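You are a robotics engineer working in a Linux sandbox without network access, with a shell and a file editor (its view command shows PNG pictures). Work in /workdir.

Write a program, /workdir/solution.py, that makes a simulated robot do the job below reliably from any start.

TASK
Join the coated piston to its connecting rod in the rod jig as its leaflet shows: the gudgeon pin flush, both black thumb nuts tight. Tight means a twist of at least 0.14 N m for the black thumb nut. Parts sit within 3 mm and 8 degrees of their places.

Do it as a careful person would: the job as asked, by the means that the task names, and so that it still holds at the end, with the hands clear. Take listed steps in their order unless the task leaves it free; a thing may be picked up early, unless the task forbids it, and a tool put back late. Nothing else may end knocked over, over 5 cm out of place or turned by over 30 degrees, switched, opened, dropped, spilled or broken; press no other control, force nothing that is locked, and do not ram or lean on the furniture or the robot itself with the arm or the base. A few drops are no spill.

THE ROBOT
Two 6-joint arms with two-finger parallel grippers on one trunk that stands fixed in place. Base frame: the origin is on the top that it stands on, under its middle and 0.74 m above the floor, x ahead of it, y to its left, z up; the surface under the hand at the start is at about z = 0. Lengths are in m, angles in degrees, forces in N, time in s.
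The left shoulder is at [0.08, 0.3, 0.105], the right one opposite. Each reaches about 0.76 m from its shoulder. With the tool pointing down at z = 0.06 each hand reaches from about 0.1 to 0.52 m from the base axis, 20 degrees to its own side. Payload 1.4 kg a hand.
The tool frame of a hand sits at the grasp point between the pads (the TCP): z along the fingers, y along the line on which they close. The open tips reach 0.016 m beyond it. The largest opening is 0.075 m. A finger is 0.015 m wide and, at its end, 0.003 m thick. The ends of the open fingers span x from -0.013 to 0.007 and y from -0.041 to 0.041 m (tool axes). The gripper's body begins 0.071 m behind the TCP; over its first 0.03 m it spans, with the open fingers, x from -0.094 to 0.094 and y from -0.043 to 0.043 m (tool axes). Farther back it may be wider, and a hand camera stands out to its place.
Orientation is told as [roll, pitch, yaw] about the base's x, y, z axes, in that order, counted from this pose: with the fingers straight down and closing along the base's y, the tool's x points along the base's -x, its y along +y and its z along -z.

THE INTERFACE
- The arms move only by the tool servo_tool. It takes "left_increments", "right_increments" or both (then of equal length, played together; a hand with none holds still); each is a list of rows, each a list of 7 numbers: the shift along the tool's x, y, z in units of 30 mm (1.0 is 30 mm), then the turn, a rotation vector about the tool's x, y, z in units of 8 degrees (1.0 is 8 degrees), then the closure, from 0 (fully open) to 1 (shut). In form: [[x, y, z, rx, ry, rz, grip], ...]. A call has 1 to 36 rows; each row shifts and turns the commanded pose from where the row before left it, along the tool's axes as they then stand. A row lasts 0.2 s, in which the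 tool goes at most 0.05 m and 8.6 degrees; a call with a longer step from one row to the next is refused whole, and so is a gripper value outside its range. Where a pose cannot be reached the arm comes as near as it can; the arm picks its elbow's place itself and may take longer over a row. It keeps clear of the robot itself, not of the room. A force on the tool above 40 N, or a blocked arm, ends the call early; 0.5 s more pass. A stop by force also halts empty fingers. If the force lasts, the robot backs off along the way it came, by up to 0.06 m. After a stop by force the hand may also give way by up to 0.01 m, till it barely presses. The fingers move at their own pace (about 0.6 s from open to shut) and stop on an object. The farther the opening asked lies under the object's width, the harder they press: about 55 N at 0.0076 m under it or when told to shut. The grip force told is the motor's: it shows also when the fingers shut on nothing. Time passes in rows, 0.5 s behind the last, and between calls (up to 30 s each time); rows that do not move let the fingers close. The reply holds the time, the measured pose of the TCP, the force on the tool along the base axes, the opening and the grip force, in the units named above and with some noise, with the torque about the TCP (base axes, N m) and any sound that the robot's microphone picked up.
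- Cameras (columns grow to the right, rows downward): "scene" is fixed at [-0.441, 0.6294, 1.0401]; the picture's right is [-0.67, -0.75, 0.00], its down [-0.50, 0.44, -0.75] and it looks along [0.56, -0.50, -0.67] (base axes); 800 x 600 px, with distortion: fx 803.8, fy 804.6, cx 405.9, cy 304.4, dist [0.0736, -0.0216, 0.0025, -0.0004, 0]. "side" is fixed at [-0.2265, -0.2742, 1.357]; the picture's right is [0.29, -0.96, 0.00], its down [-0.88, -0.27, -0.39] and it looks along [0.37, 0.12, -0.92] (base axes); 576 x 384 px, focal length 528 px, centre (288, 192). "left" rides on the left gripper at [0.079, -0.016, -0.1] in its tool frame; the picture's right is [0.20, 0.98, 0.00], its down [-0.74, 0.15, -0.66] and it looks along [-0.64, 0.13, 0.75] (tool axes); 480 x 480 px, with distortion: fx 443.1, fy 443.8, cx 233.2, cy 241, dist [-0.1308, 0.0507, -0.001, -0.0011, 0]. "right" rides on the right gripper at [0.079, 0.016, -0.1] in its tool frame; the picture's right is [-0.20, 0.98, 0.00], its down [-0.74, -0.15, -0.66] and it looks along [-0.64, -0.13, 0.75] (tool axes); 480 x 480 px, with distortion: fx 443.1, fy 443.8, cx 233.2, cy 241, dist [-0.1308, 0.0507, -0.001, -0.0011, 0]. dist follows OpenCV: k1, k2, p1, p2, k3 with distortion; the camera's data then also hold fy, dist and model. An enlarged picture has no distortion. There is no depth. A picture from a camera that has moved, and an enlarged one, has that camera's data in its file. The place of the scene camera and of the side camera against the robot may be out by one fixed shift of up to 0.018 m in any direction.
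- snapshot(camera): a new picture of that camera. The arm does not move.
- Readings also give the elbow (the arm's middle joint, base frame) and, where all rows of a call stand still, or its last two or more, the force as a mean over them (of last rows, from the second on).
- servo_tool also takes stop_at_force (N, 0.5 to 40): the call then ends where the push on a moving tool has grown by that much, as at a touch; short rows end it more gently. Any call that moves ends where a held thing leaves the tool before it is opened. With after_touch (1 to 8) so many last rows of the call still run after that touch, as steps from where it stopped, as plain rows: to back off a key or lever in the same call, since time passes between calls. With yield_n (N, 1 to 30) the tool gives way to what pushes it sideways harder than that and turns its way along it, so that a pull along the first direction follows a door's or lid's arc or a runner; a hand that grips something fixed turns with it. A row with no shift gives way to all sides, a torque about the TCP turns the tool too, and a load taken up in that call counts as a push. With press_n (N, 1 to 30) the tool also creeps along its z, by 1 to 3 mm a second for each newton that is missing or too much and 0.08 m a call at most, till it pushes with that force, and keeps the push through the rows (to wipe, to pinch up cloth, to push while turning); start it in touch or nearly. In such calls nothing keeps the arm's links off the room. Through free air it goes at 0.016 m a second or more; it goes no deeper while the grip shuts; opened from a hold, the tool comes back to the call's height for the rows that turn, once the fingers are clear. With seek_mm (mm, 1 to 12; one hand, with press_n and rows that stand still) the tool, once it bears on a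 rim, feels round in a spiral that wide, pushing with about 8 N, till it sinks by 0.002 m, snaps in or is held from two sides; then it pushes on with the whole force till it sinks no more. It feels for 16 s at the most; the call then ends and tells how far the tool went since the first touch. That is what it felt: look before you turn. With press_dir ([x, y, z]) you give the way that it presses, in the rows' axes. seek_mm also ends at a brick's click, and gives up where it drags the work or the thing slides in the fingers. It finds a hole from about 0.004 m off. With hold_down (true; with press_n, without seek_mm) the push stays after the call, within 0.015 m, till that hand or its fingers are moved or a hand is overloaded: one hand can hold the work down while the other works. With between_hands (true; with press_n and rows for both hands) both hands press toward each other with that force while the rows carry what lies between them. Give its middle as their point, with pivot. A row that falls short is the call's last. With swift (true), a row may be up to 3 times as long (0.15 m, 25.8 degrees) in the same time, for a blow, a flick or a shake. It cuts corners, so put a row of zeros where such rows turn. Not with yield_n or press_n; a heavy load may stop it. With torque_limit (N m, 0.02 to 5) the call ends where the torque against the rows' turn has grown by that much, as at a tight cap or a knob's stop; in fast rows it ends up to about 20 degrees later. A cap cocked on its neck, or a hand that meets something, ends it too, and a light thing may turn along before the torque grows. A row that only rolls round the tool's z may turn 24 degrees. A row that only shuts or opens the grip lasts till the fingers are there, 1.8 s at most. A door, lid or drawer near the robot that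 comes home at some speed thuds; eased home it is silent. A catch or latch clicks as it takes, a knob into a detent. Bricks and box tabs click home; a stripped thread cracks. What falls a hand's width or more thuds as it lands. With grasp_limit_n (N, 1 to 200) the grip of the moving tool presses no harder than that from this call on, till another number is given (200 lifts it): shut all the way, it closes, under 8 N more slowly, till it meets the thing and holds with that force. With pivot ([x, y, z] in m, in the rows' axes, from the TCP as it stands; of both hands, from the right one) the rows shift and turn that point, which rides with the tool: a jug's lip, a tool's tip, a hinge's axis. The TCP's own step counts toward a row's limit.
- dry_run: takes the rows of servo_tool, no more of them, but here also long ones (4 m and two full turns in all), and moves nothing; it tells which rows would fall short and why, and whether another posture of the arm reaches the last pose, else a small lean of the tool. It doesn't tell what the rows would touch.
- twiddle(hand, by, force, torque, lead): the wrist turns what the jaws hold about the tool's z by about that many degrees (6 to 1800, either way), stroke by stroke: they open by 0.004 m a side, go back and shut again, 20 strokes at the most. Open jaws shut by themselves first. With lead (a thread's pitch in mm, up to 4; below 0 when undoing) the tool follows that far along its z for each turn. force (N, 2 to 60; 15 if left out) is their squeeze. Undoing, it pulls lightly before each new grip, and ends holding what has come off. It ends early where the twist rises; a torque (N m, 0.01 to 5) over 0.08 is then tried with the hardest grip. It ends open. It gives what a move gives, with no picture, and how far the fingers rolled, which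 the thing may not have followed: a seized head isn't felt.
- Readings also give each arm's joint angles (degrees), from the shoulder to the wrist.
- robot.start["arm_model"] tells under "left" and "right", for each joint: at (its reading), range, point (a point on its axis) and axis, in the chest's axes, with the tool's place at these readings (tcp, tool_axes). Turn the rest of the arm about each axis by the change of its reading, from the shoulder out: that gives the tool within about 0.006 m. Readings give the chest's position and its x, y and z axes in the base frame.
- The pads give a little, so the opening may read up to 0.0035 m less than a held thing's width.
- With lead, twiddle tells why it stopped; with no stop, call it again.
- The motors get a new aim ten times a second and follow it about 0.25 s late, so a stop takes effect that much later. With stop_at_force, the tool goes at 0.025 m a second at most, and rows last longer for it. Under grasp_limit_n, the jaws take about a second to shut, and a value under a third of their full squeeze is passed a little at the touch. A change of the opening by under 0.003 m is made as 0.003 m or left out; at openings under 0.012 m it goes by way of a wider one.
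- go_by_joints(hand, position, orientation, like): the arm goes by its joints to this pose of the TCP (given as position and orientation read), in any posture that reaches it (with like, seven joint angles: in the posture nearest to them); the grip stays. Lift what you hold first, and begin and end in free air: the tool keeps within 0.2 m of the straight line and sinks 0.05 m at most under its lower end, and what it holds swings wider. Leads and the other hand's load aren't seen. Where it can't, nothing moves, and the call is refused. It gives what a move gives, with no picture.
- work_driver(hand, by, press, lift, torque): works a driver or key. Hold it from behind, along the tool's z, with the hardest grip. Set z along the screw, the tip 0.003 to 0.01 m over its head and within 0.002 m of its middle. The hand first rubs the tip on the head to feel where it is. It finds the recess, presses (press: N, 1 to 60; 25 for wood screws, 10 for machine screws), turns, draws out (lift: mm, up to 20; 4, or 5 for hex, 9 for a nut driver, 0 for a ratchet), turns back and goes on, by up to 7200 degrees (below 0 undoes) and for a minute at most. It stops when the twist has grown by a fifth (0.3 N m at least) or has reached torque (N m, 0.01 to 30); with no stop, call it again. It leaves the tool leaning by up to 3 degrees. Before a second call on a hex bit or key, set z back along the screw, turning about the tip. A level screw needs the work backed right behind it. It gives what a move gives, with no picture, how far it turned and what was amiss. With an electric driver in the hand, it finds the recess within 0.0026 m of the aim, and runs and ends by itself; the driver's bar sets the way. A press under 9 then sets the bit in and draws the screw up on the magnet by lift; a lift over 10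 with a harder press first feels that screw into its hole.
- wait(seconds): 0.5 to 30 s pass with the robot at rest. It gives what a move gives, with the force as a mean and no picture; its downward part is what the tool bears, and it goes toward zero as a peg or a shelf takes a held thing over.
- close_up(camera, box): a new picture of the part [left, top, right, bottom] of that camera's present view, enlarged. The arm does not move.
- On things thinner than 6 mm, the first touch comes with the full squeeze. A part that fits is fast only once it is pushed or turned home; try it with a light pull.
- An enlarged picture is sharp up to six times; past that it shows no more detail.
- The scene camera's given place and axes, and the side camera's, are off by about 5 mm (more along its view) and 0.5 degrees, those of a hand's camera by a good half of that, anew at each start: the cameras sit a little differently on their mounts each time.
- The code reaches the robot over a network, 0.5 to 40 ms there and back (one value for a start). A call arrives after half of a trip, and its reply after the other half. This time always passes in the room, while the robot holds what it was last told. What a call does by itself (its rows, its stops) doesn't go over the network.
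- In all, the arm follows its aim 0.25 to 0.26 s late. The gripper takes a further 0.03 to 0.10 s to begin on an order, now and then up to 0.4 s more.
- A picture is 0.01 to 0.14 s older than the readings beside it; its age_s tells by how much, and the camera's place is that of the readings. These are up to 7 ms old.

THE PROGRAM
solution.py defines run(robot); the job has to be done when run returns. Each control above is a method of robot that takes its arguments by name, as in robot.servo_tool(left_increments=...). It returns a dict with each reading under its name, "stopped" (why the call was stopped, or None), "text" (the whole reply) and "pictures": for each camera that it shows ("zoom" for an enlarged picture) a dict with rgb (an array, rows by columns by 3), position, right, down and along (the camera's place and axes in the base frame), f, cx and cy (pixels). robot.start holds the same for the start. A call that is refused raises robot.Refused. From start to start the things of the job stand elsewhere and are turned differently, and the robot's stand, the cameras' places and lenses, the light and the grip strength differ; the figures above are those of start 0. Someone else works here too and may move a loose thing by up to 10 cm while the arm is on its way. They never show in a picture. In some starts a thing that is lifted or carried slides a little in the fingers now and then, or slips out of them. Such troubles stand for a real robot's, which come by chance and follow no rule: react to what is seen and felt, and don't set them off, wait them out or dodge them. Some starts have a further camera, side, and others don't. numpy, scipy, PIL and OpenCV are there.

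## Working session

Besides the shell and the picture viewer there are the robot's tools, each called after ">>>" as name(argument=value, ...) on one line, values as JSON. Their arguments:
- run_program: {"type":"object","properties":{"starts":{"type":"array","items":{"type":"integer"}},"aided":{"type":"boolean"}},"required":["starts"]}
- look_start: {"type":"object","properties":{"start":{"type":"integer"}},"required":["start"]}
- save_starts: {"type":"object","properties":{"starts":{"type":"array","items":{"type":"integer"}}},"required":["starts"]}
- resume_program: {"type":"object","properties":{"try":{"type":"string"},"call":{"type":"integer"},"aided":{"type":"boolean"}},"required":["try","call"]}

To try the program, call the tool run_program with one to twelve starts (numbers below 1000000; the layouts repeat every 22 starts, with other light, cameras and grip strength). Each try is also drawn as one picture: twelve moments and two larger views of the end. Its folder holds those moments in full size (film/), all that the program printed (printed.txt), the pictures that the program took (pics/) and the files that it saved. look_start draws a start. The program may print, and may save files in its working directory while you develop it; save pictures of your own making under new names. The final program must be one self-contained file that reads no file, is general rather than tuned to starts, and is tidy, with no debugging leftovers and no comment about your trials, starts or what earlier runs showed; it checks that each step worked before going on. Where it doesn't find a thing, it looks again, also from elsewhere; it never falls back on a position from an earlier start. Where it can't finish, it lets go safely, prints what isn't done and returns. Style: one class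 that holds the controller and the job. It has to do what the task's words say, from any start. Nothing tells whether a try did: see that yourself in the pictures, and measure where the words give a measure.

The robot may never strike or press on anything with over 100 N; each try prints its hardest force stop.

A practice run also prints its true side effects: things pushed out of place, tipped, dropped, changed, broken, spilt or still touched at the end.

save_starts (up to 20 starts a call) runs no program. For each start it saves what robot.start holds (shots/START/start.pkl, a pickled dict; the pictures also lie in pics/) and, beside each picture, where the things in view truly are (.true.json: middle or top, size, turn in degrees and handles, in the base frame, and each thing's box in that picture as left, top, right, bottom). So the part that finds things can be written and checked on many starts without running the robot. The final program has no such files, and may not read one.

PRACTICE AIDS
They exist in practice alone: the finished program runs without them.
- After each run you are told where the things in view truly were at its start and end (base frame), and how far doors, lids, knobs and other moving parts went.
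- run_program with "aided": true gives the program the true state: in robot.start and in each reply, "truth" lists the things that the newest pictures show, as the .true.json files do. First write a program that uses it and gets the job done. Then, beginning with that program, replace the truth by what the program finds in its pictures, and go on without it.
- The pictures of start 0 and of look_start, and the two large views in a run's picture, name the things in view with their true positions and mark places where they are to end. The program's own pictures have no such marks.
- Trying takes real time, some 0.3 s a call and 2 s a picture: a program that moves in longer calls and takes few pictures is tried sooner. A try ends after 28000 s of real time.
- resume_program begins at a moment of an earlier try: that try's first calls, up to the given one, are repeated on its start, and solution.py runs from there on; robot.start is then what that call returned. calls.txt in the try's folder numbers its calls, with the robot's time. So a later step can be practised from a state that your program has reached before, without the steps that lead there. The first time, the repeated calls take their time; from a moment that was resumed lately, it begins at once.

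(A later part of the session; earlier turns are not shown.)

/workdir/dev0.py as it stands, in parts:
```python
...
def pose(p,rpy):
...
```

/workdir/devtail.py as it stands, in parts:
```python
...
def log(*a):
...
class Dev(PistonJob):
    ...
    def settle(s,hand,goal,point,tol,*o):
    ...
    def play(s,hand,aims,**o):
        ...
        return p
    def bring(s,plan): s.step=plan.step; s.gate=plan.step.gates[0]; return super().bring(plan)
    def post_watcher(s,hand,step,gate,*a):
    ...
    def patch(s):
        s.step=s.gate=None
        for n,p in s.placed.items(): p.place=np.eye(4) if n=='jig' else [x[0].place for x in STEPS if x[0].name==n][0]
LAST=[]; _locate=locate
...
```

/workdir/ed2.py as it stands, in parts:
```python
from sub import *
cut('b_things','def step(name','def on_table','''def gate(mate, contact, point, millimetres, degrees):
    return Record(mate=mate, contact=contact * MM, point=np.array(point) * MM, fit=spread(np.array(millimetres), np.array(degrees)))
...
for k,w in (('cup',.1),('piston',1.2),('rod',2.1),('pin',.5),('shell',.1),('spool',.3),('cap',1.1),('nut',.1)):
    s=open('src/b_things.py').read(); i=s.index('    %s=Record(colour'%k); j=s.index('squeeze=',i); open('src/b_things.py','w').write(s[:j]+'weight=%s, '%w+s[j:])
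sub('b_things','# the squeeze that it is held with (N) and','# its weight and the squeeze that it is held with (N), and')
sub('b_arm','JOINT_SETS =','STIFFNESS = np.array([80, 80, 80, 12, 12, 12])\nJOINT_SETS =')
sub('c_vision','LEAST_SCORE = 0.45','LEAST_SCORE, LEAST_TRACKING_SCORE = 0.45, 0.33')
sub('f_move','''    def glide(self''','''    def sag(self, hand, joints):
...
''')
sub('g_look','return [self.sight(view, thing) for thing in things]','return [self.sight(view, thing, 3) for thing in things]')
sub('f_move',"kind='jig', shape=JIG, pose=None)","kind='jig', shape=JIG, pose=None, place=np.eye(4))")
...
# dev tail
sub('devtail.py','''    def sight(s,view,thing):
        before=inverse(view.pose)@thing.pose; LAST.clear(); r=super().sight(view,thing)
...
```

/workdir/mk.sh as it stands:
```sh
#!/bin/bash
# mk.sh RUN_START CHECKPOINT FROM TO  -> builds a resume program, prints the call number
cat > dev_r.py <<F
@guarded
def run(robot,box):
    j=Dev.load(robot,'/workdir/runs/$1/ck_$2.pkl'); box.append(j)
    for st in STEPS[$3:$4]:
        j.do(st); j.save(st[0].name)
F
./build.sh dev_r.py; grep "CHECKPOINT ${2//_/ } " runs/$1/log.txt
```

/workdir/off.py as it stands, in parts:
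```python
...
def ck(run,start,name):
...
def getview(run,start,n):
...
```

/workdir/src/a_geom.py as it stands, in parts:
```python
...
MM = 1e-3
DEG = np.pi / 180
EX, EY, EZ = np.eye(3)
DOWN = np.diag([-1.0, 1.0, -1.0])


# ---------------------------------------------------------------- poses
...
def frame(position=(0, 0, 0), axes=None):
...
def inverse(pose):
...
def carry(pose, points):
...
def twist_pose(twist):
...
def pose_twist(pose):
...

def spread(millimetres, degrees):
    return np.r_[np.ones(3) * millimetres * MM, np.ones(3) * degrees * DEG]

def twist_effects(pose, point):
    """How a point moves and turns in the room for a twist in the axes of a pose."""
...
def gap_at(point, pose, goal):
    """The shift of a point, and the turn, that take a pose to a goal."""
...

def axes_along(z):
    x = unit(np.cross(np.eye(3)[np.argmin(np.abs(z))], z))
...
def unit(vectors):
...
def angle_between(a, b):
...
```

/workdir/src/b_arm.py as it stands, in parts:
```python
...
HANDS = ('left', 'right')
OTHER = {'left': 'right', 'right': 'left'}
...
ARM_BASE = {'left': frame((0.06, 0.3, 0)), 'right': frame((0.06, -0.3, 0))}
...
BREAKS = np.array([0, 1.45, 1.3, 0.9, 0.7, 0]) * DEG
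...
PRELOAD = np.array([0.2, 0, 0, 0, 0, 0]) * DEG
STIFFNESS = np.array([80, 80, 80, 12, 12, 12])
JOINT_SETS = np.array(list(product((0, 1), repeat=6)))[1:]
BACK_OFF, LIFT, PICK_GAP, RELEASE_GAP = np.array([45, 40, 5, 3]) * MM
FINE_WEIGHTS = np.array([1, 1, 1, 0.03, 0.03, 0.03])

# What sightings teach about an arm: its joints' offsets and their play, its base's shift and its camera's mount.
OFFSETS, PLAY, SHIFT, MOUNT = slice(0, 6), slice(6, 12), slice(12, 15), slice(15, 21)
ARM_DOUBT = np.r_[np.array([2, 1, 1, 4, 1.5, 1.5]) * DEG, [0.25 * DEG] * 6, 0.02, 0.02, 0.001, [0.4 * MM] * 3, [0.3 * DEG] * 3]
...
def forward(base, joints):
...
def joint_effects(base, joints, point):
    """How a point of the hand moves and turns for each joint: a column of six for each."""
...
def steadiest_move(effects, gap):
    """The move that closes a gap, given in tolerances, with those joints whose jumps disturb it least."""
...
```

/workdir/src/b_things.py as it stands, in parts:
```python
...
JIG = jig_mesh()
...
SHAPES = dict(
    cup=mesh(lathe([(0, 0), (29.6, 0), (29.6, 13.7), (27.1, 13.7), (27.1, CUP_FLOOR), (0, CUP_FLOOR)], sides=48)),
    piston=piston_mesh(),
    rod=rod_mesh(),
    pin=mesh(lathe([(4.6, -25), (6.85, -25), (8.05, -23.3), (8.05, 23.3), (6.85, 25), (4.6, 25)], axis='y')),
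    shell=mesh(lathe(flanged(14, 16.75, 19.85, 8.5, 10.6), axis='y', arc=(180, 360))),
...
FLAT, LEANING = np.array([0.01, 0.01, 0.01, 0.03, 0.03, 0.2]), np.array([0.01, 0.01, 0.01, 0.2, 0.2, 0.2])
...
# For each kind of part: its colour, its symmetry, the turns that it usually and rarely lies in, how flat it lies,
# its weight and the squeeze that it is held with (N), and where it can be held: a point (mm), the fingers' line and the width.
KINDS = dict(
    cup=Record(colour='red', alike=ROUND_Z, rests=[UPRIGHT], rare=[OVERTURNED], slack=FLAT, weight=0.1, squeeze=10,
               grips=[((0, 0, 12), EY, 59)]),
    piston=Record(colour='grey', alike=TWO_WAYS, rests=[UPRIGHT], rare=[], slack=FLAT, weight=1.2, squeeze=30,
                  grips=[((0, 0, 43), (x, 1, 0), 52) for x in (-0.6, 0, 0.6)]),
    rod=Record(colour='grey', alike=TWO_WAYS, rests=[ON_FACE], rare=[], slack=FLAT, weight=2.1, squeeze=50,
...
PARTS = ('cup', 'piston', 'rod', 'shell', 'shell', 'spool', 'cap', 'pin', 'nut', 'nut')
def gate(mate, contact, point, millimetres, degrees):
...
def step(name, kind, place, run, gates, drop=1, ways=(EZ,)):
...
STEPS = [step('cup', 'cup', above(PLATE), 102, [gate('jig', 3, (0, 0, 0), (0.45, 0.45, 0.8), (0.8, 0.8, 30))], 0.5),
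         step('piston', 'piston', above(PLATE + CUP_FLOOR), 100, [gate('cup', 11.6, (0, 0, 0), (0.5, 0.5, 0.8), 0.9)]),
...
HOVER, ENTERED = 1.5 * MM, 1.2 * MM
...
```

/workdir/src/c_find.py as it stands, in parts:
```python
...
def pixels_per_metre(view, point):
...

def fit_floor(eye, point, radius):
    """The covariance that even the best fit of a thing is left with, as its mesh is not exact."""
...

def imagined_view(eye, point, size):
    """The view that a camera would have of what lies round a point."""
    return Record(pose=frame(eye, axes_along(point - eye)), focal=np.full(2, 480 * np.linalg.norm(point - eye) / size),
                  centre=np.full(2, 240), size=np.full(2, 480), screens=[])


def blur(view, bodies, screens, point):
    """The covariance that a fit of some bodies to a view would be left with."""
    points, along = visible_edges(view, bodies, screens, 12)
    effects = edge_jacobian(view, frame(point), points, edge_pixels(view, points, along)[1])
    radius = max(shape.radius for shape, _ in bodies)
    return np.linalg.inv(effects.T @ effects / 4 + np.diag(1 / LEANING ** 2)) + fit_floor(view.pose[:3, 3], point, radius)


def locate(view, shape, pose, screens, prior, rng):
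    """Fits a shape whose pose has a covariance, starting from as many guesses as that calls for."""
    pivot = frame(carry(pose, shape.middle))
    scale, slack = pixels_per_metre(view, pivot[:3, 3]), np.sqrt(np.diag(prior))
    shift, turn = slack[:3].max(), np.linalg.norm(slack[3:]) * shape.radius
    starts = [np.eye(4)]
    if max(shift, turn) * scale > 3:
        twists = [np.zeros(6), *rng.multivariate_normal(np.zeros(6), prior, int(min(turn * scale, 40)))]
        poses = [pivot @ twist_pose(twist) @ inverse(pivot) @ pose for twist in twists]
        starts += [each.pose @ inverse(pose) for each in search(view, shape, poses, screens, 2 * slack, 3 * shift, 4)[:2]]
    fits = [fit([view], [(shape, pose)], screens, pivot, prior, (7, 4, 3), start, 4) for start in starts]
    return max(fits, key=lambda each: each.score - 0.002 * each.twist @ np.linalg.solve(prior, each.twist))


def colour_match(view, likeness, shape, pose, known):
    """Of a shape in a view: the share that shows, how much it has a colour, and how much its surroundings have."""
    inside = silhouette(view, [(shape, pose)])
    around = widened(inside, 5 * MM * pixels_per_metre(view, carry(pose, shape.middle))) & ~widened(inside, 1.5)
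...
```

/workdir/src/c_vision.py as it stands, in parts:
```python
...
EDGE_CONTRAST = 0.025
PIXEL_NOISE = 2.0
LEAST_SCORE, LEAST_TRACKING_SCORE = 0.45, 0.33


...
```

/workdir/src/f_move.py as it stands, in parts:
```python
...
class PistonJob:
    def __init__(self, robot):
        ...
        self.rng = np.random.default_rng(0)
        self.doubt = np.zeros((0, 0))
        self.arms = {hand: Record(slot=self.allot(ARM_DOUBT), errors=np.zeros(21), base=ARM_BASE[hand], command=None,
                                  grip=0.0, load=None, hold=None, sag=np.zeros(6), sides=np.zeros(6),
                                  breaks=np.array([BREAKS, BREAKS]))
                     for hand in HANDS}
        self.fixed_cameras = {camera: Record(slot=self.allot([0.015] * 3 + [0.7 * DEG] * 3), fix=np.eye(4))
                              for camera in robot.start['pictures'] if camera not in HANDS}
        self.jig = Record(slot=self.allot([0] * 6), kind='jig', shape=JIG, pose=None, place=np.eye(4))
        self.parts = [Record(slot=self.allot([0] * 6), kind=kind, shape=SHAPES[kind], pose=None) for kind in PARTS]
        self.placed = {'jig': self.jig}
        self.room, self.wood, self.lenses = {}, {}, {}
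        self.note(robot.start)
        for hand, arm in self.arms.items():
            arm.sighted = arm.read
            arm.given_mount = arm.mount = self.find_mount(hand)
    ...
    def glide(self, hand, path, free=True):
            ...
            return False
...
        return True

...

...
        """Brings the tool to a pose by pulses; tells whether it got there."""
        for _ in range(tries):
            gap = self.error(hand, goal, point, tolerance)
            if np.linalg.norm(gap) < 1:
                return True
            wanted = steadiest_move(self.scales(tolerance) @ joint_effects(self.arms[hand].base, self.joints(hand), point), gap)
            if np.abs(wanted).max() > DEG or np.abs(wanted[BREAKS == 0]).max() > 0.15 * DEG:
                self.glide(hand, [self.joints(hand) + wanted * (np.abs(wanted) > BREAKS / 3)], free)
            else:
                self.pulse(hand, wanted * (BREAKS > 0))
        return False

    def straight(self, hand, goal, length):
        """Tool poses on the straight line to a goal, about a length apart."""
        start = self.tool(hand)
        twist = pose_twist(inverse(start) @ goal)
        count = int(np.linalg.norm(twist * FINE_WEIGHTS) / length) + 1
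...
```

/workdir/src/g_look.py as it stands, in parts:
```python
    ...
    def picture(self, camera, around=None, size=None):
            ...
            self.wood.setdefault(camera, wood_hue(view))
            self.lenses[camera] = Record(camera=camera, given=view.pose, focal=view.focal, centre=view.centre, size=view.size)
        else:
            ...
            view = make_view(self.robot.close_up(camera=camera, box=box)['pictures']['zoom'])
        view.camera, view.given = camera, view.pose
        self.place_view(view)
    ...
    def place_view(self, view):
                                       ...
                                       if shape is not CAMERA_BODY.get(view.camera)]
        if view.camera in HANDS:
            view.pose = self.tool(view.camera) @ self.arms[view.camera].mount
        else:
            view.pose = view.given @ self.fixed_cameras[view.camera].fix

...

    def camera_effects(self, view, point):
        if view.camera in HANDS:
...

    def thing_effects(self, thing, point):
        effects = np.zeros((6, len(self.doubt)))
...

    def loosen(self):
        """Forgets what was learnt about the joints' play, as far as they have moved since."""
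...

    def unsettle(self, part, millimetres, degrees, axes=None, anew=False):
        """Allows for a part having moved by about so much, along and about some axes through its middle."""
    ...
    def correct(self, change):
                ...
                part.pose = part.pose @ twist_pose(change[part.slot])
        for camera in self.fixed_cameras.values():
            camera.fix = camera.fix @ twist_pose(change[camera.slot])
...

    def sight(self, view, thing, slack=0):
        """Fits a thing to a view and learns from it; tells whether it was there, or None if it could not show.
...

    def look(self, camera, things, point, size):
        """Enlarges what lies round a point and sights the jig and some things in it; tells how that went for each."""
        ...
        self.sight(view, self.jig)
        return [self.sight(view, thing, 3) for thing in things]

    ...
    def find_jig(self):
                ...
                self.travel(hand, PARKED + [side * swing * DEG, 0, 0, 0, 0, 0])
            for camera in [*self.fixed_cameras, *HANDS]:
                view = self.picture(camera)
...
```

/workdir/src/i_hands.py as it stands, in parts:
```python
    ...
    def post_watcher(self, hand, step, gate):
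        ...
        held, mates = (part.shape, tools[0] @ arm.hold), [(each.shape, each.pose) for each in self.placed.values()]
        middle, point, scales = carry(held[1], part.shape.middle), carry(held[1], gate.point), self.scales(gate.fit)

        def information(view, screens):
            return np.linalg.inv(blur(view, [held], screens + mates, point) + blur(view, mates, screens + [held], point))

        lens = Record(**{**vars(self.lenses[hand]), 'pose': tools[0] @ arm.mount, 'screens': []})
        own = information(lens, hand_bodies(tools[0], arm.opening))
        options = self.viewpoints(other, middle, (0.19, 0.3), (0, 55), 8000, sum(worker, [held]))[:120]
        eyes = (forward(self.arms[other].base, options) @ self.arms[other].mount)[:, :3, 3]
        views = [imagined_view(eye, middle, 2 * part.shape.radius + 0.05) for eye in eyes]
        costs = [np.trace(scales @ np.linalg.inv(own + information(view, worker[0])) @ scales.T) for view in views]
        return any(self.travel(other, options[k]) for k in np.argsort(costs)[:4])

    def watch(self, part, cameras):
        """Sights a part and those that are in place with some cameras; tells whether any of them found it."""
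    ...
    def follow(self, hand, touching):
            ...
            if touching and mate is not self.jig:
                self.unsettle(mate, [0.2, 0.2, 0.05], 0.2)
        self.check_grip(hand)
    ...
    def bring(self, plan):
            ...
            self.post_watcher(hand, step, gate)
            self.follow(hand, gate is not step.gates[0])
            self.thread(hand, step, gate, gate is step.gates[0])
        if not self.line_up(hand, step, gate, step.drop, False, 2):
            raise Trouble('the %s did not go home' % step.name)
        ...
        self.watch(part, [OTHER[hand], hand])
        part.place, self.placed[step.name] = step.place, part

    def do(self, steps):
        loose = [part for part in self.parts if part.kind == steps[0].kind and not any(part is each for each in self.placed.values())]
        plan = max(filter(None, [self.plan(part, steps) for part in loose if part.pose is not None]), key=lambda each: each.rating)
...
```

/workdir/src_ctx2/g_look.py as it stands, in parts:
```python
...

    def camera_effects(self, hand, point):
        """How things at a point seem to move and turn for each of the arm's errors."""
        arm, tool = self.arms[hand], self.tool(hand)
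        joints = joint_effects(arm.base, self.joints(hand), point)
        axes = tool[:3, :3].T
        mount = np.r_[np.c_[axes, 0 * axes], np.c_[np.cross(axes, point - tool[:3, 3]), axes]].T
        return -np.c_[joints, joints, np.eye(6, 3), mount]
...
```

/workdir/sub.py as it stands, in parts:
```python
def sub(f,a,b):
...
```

View /workdir/view/m.png

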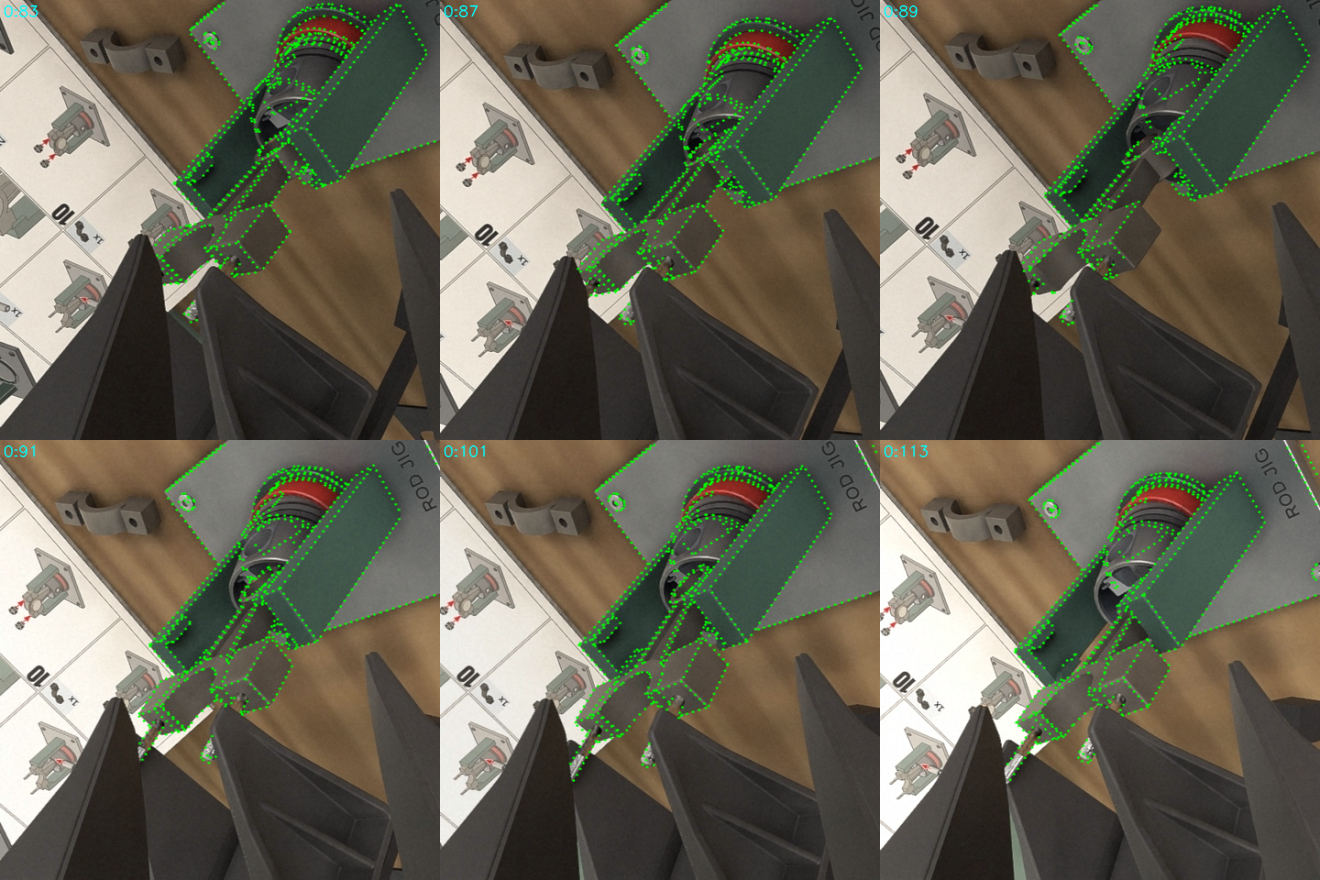

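```bash
cd /workdir
cat > ed3.py <<'E'
from sub import *
# --- vision
cut('c_find','def fit_floor','def colour_match','''def imagined_view(eye, point, size):
    """The view that a camera would have of what lies round a point."""
    return Record(pose=frame(eye, axes_along(point - eye)), focal=np.full(2, 480 * np.linalg.norm(point - eye) / size),
                  centre=np.full(2, 240), size=np.full(2, 480), screens=[])


def blur(view, bodies, screens, point, limit=LEANING):
    """The covariance that even the best fit of some bodies to a view is left with, as their meshes are not exact."""
    scale, sight = pixels_per_metre(view, point), point - view.pose[:3, 3]
    points, along = visible_edges(view, bodies, screens, 3 * MM * scale)
    effects = edge_jacobian(view, frame(point), points, edge_pixels(view, points, along)[1]) / (EDGE_ERROR * scale)
    radius = max(shape.radius for shape, _ in bodies)
    depth = np.r_[sight, 0, 0, 0] * (0.15 if radius >= JIG.radius else 0.4) * MM / radius
    return np.linalg.inv(effects.T @ effects + np.diag(1 / limit ** 2)) + np.outer(depth, depth)


def locate(view, shape, pose, screens, prior, slack, rng):
    """Fits a shape whose pose has a covariance, starting from as many guesses as some slack calls for."""
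    pivot = frame(carry(pose, shape.middle))
    scale = pixels_per_metre(view, pivot[:3, 3])
    shift, turn = slack[:3].max(), np.linalg.norm(slack[3:]) * shape.radius
    starts = [np.eye(4)]
    if max(shift, turn) * scale > 3:
        twists = [np.zeros(6), *rng.multivariate_normal(np.zeros(6), prior, int(min(turn * scale, 40)))]
        poses = [pivot @ twist_pose(twist) @ inverse(pivot) @ pose for twist in twists]
        starts += [each.pose @ inverse(pose) for each in search(view, shape, poses, screens, 2 * slack, 3 * shift, 4)[:2]]
    fits = [fit([view], [(shape, pose)], screens, pivot, prior, (7, 4, 3), start, 4) for start in starts]
    return max(fits, key=lambda each: each.score - 0.002 * each.twist @ np.linalg.solve(prior, each.twist))


''')
sub('c_vision','PIXEL_NOISE = 2.0\n','PIXEL_NOISE = 2.0\nEDGE_ERROR = 0.5 * MM\n')
# --- filter
cut('f_move','        self.doubt = np.zeros((0, 0))','        self.placed =','''        self.doubt = np.zeros((0, 0))
        self.arms = {hand: Record(slot=self.allot(ARM_DOUBT), errors=np.zeros(21), base=ARM_BASE[hand], command=None,
                                  grip=0.0, load=None, hold=None, sag=np.zeros(6), sides=np.zeros(6),
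                                  breaks=np.array([BREAKS, BREAKS]))
                     for hand in HANDS}
        self.jig, *self.parts = (Record(slot=self.allot([0] * 6), kind=kind, shape=shape, pose=None, place=None)
                                 for kind, shape in [('jig', JIG)] + [(kind, SHAPES[kind]) for kind in PARTS])
        self.jig.place = np.eye(4)
        for thing in [self.jig, *self.parts]:
            thing.biases = {hand: Record(slot=self.allot([1] * 6), value=np.zeros(6), sight=EZ, count=1) for hand in HANDS}
''')
cut('g_look','''        if view.camera in HANDS:
            view.pose = self.tool''','    # ----','''        if view.camera in HANDS:
            view.pose = self.tool(view.camera) @ self.arms[view.camera].mount

''')
sub('g_look','''            self.lenses[camera] = Record(camera=camera, given=view.pose, focal''','''            self.lenses[camera] = Record(camera=camera, pose=view.pose, focal''')
sub('g_look','view.camera, view.given = camera, view.pose','view.camera = camera')
sub('g_look','for camera in [*self.fixed_cameras, *HANDS]:',"for camera in sorted(self.robot.start['pictures'], key=lambda camera: camera in HANDS):")
cut('g_look','    def camera_effects','    def thing_effects','''    def camera_effects(self, hand, point):
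        effects = self.tool_effects(hand, point)
        effects[:, self.arms[hand].slot][:, MOUNT] = twist_effects(self.tool(hand), point)
        return effects

''')
cut('g_look','    def loosen','    def unsettle','''    def fade(self, slot, kept, spreads):
        """Forgets a share of what was learnt about some errors, which have these spreads when nothing is known."""
        self.doubt[:, slot] *= kept
        self.doubt[slot] = (self.doubt[slot].T * kept).T
        self.doubt[slot, slot] += np.diag((1 - kept ** 2) * np.square(spreads))

    def loosen(self):
        """Forgets what was learnt about the joints' play, as far as they have moved since."""
        for arm in self.arms.values():
            moved, kept = np.abs(arm.read - arm.sighted), np.ones(len(ARM_DOUBT))
            if moved.max() > 0.1 * DEG:
                kept[PLAY] = np.exp(-(moved + 0.3 * moved.max()) / (6 * DEG) - 0.02)
                self.fade(arm.slot, kept, ARM_DOUBT)
                arm.errors, arm.sighted = arm.errors * kept, arm.read
        self.note(self.readings)

    def jostle(self, part, kept):
        """Allows for a part that is in place having moved within its play."""
        place = self.jig.pose @ part.place
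        part.pose = place @ twist_pose(kept * pose_twist(inverse(place) @ part.pose))
        self.fade(part.slot, kept, KINDS[part.kind].play)

''')
cut('g_look','        for camera in self.fixed_cameras.values():','        for hand, arm in self.arms.items():\n            arm.errors','''        for thing, hand in product([self.jig, *self.parts], HANDS):
            thing.biases[hand].value += change[thing.biases[hand].slot]
''')
cut('g_look','    def sight(self','    def look(self','''    def sight(self, view, thing):
        """Fits a thing to a view and learns from it; tells whether it was there, or None if it could not show.

        A fit has a bias that stays while the thing is seen from the same side. A part that is not yet in place and
        not quite where it should be is taken to have slid, if it fits well nearby."""
        middle, screens = carry(thing.pose, thing.shape.middle), self.things(thing)
        count = len(visible_edges(view, [(thing.shape, thing.pose)], screens, 4)[0])
        if count < max(25, 0.25 * min(pixels_per_metre(view, middle) * thing.shape.radius, 200)):
            return None
        bias, sight = thing.biases[view.camera], unit(view.pose[:3, 3] - middle) @ thing.pose[:3, :3]
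        kept = np.exp(-angle_between(sight, bias.sight) / 20 - abs(np.log(count / bias.count)) - 0.005)
        self.fade(bias.slot, kept, np.ones(6))
        bias.value, bias.sight, bias.count = kept * bias.value, sight, count
        effects = self.thing_effects(thing, middle) - self.camera_effects(view.camera, middle)
        slack = np.sqrt(np.diag(effects @ self.doubt @ effects.T))
        effects[:, bias.slot] = root = square_root(blur(view, [(thing.shape, thing.pose)], screens, middle, spread(3, 3)))

        def seeming():
            return frame(middle) @ twist_pose(root @ bias.value) @ frame(-middle) @ thing.pose

        prior = effects @ self.doubt @ effects.T
        result = locate(view, thing.shape, seeming(), screens, prior, np.minimum(slack, np.sqrt(np.diag(prior))), self.rng)
        if thing.place is None and (result.score < LEAST_SCORE or result.twist @ np.linalg.solve(prior, result.twist) > 25):
            wider = prior + np.diag(spread(3, 3) ** 2)
            other = locate(view, thing.shape, seeming(), screens, wider, np.sqrt(np.diag(wider)), self.rng)
            if other.score > max(LEAST_SCORE, result.score + 0.03):
                self.unsettle(thing, 3, 3)
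                prior, result = wider, other
        if result.score < LEAST_TRACKING_SCORE:
            return False
        seen = inverse(view.pose) @ result.move @ seeming()
        for _ in range(3):
            self.correct(self.doubt @ effects.T @ np.linalg.solve(prior, gap_at(middle, seeming(), view.pose @ seen)))
            self.place_view(view)
        gain = self.doubt @ effects.T @ np.linalg.inv(prior)
        self.doubt = self.doubt - gain @ (prior - result.covariance) @ gain.T
        return True

''')
sub('g_look','self.sight(view, thing, 3) for','self.sight(view, thing) for')
sub('a_geom','def axes_along(z):','''def square_root(covariance):
    scale = np.outer(FINE_WEIGHTS, FINE_WEIGHTS)
    values, vectors = np.linalg.eigh(covariance * scale)
    return (vectors * np.sqrt(values)) @ vectors.T / FINE_WEIGHTS[:, None]


def axes_along(z):''')
sub('b_arm','FINE_WEIGHTS = np.array([1, 1, 1, 0.03, 0.03, 0.03])\n','')
sub('a_geom','DOWN = np.diag([-1.0, 1.0, -1.0])\n','DOWN = np.diag([-1.0, 1.0, -1.0])\nFINE_WEIGHTS = np.array([1, 1, 1, 0.03, 0.03, 0.03])\n')
s=open('src/b_things.py').read()
for k,w in (('cup','spread((0.3, 0.3, 0.2), (0.15, 0.15, 1))'),('piston','spread((0.8, 0.8, 0.3), (0.2, 0.2, 3))'),('rod','spread((0.7, 0.9, 0.4), (1, 0.6, 1.5))'),
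            ('pin','spread((0.8, 1.5, 0.4), (0.6, 1, 2))'),('shell','spread((0.6, 1.2, 0.5), (1.5, 3, 2))'),('spool','spread((0.6, 1.3, 0.5), (1.5, 1, 2))'),
            ('cap','spread((0.7, 1.2, 0.5), (1.5, 0.8, 1.5))'),('nut','spread((0.8, 1.2, 0.7), (1.5, 1.5, 1))')):
    i=s.index('    %s=Record(colour'%k); j=s.index('grips=',i); s=s[:j]+'play=%s,\n               '%w+s[j:]
open('src/b_things.py','w').write(s)
sub('b_things','# its weight and the squeeze that it is held with (N), and','# its weight and the squeeze that it is held with (N), its play when in place, and')
sub('a_geom','def spread(millimetres, degrees):','def spread(millimetres, degrees):')
# --- settle
cut('f_move','    def settle(self','    def straight','''    def settle(self, hand, goal, point, tolerance, free=True, tries=20):
        """Brings the tool to a pose by pulses; tells whether it got there. It gives up where longer steps fall short."""
        held_up = 0
        for _ in range(tries):
            gap, start = self.error(hand, goal, point, tolerance), self.joints(hand)
            if np.linalg.norm(gap) < 1 or held_up > 2 * free:
                break
            wanted = steadiest_move(self.scales(tolerance) @ joint_effects(self.arms[hand].base, start, point), gap)
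            if np.abs(wanted).max() > DEG or np.abs(wanted[BREAKS == 0]).max() > 0.15 * DEG:
                wanted *= np.abs(wanted) > BREAKS / 3
                held_up += 3 * (not self.glide(hand, [start + wanted], free))
                held_up += np.abs(start + wanted - self.joints(hand)).max() > 0.8 * DEG
            else:
                held_up += 3 * (not self.pulse(hand, wanted * (BREAKS > 0)))
        return np.linalg.norm(self.error(hand, goal, point, tolerance)) < 1

''')
sub('f_move','''        arm.sag[1:5] += (0.4 * free * moving * np.clip(goal - arm.read, -DEG, DEG))[1:5]
''','''        arm.sag = np.clip(arm.sag + 0.4 * free * moving * np.clip(goal - arm.read, -DEG, DEG), -MOST_SAG, MOST_SAG)
''')
sub('b_arm','STIFFNESS =','MOST_SAG = np.array([0, 1, 1.2, 1.5, 1, 0]) * DEG\nSTIFFNESS =')
# --- hands
cut('i_hands','        middle, point, scales =','    def watch','''        middle, point, scales = carry(held[1], part.shape.middle), carry(held[1], gate.point), self.scales(gate.fit)
        effects = self.thing_effects(part, point) - self.thing_effects(self.placed[gate.mate], point)
        known = np.linalg.inv(effects @ self.doubt @ effects.T + np.diag(0.2 * gate.fit ** 2))

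        def cost(joints):
            view = imagined_view((forward(self.arms[other].base, joints) @ self.arms[other].mount)[:3, 3], middle,
                                 2 * part.shape.radius + 0.05)
            shown = blur(view, [held], worker[0] + mates, point) + blur(view, mates, worker[0] + [held], point)
            return np.trace(scales @ np.linalg.inv(known + np.linalg.inv(shown)) @ scales.T)

        options = self.viewpoints(other, middle, (0.19, 0.3), (0, 55), 8000, sum(worker, [held]))[:120]
        return any(self.travel(other, joints) for joints in sorted(options, key=cost)[:4])

''')
sub('i_hands','''                self.unsettle(mate, [0.2, 0.2, 0.05], 0.2)''','''                self.jostle(mate, 0.95)''')
sub('i_hands','''            self.follow(hand, gate is not step.gates[0])
            self.thread(hand, step, gate, gate is step.gates[0])
''','''            free = gate is step.gates[0]
            self.follow(hand, not free)
            self.line_up(hand, step, gate, gate.contact + 3 * HOVER, free, 2.5)
            self.post_watcher(hand, step, gate)
            self.follow(hand, False)
            self.thread(hand, step, gate, free)
''')
sub('i_hands','''        part.place, self.placed[step.name] = step.place, part
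''','''        part.place, self.placed[step.name] = step.place, part
        self.jostle(part, 0)
        self.watch(part, [OTHER[hand], hand])
''')
sub('devtail.py',"""        for n,p in s.placed.items(): p.place""","""        if not hasattr(s.jig,'biases'):
            for t in [s.jig,*s.parts]: t.place=None; t.biases={h: Record(slot=s.allot([1]*6),value=np.zeros(6),sight=EZ,count=1) for h in HANDS}
            for n,p in s.placed.items():
                if n!='jig': p.place=[x[0].place for x in STEPS if x[0].name==n][0]; s.jostle(p,0)
        for n,p in s.placed.items(): p.place""")
E
python ed3.py; sed -n 55,75p src/a_geom.py; sed -n 67,84p src/c_find.py
```

```text
def pose_twist(pose):
    return np.r_[pose[:3, 3], rotation_vector(pose)]


def spread(millimetres, degrees):
    return np.r_[np.ones(3) * millimetres * MM, np.ones(3) * degrees * DEG]


def twist_effects(pose, point):
    """How a point moves and turns in the room for a twist in the axes of a pose."""
    axes = pose[:3, :3].T
    return np.r_[np.c_[axes, 0 * axes], np.c_[np.cross(axes, point - pose[:3, 3]), axes]].T


def gap_at(point, pose, goal):
    """The shift of a point, and the turn, that take a pose to a goal."""
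    return pose_twist(frame(-point) @ goal @ inverse(pose) @ frame(point))


def square_root(covariance):
def search(view, shape, poses, screens, slack, reach, keep=3):
    """Slides a shape over a picture in each of some poses and fits the likeliest; gives fits, best first."""
    slid = []
    for pose in poses:
        middle = carry(pose, shape.middle)
        scale = pixels_per_metre(view, middle)
        shrink = int(np.clip(shape.radius * scale / 30 + 0.7, 1, 4))
        shift, score = best_shift(view, [(shape, pose)], screens, min(reach * scale, 160), shrink)
        slid.append((score, sideways(view, middle, shift) @ pose, shrink))
    fits = []
    for _, pose, shrink in sorted(slid, key=lambda each: -each[0])[:keep]:
        reaches = (5 * shrink, 4 * shrink, 2 + shrink, 3)
        result = fit([view], [(shape, pose)], screens, frame(carry(pose, shape.middle)), slack, reaches, spacing=2 + shrink)
        result.pose = result.move @ pose
        fits.append(result)
    return sorted(fits, key=lambda each: -each.score)
```

```bash
cd /workdir && cat > ed4.py <<'E'
from sub import *
sub('devtail.py','''    def bring(s,plan)''','''    orbit=0
    def thread(s,hand,step,gate,free):
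        if Dev.orbit and free:
            o=OTHER[hand]; part=s.arms[hand].load; m=carry(part.pose,part.shape.middle); back=s.joints(o)
            opts=s.viewpoints(o,m,(0.17,0.26),(0,65),12000); eyes=unit((forward(s.arms[o].base,opts)@s.arms[o].mount)[:,:3,3]-m); done=[unit((s.tool(o)@s.arms[o].mount)[:3,3]-m)]
            for k in range(Dev.orbit):
                i=np.argmin((eyes@np.array(done).T).max(1)); done.append(eyes[i])
                if s.travel(o,opts[i]): log(' orbit az %.0f el %.0f'%(np.degrees(np.arctan2(eyes[i][1],eyes[i][0])),np.degrees(np.arcsin(eyes[i][2])))); s.watch(part,[o])
            s.travel(o,back); s.follow(hand,False)
        return super().thread(hand,step,gate,free)
    def bring(s,plan)''')
sub('mk.sh',"box.append(j)","box.append(j); Dev.orbit=${5:-0}")
E
python ed4.py; ./mk.sh 016_start0 piston 2 3 7 && cat > t41.py <<'E'
from off import *
j=ck(16,0,'piston'); print(j.doubt.shape)
v=getview(22,0,83); v.camera='right'
for a in j.arms.values(): a.opening=.075
print(blur(v,[(JIG,j.jig.pose)],[],j.jig.pose[:3,3],spread(3,3)).diagonal()**.5/spread(1,1))
for k,r,s,sh,T in v.drawn[1:]:
    P=v.pose@T; print(k,blur(v,[(sh,P)],[x for x in v.things if x[0] is not sh],carry(P,sh.middle),spread(3,3)).diagonal()**.5/spread(1,1))
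E
python t41.py
```

```text
CHECKPOINT piston call 318 t 399.7 cpu 17
(252, 252)
[0.33 0.12 0.4  0.04 0.04 0.04]
cup [3.35 1.14 3.92 1.36 0.98 2.55]
piston [2.45 0.91 2.7  0.19 0.3  0.67]
rod [1.34 0.53 0.9  0.11 0.15 0.14]
```

>>> resume_program(try="016_start0", call=318)

```text
start 0: the program ran to its end; ended at 622 s after 211 calls; force stops 0; side effects: rod rod is still touched; picture: runs/023_start0/film.png
truly, at the start (base frame, m): 
truly, at the end (base frame, m): 
1, in bring
    def bring(s,plan): s.step=plan.step; s.gate=plan.step.gates[0]; return super().bring(plan)
                                                                           ~~~~~~~~~~~~~^^^^^^
  File "solution.py", line 1782, in bring
    self.thread(hand, step, gate, free)
    ~~~~~~~~~~~^^^^^^^^^^^^^^^^^^^^^^^^
  File "solution.py", line 1860, in thread
    return super().thread(hand,step,gate,free)
           ~~~~~~~~~~~~~~^^^^^^^^^^^^^^^^^^^^^
  File "solution.py", line 1766, in thread
    raise Trouble('the %s did not go in' % step.name)
<run_path>.Trouble: the rod did not go in

cpu 23
```

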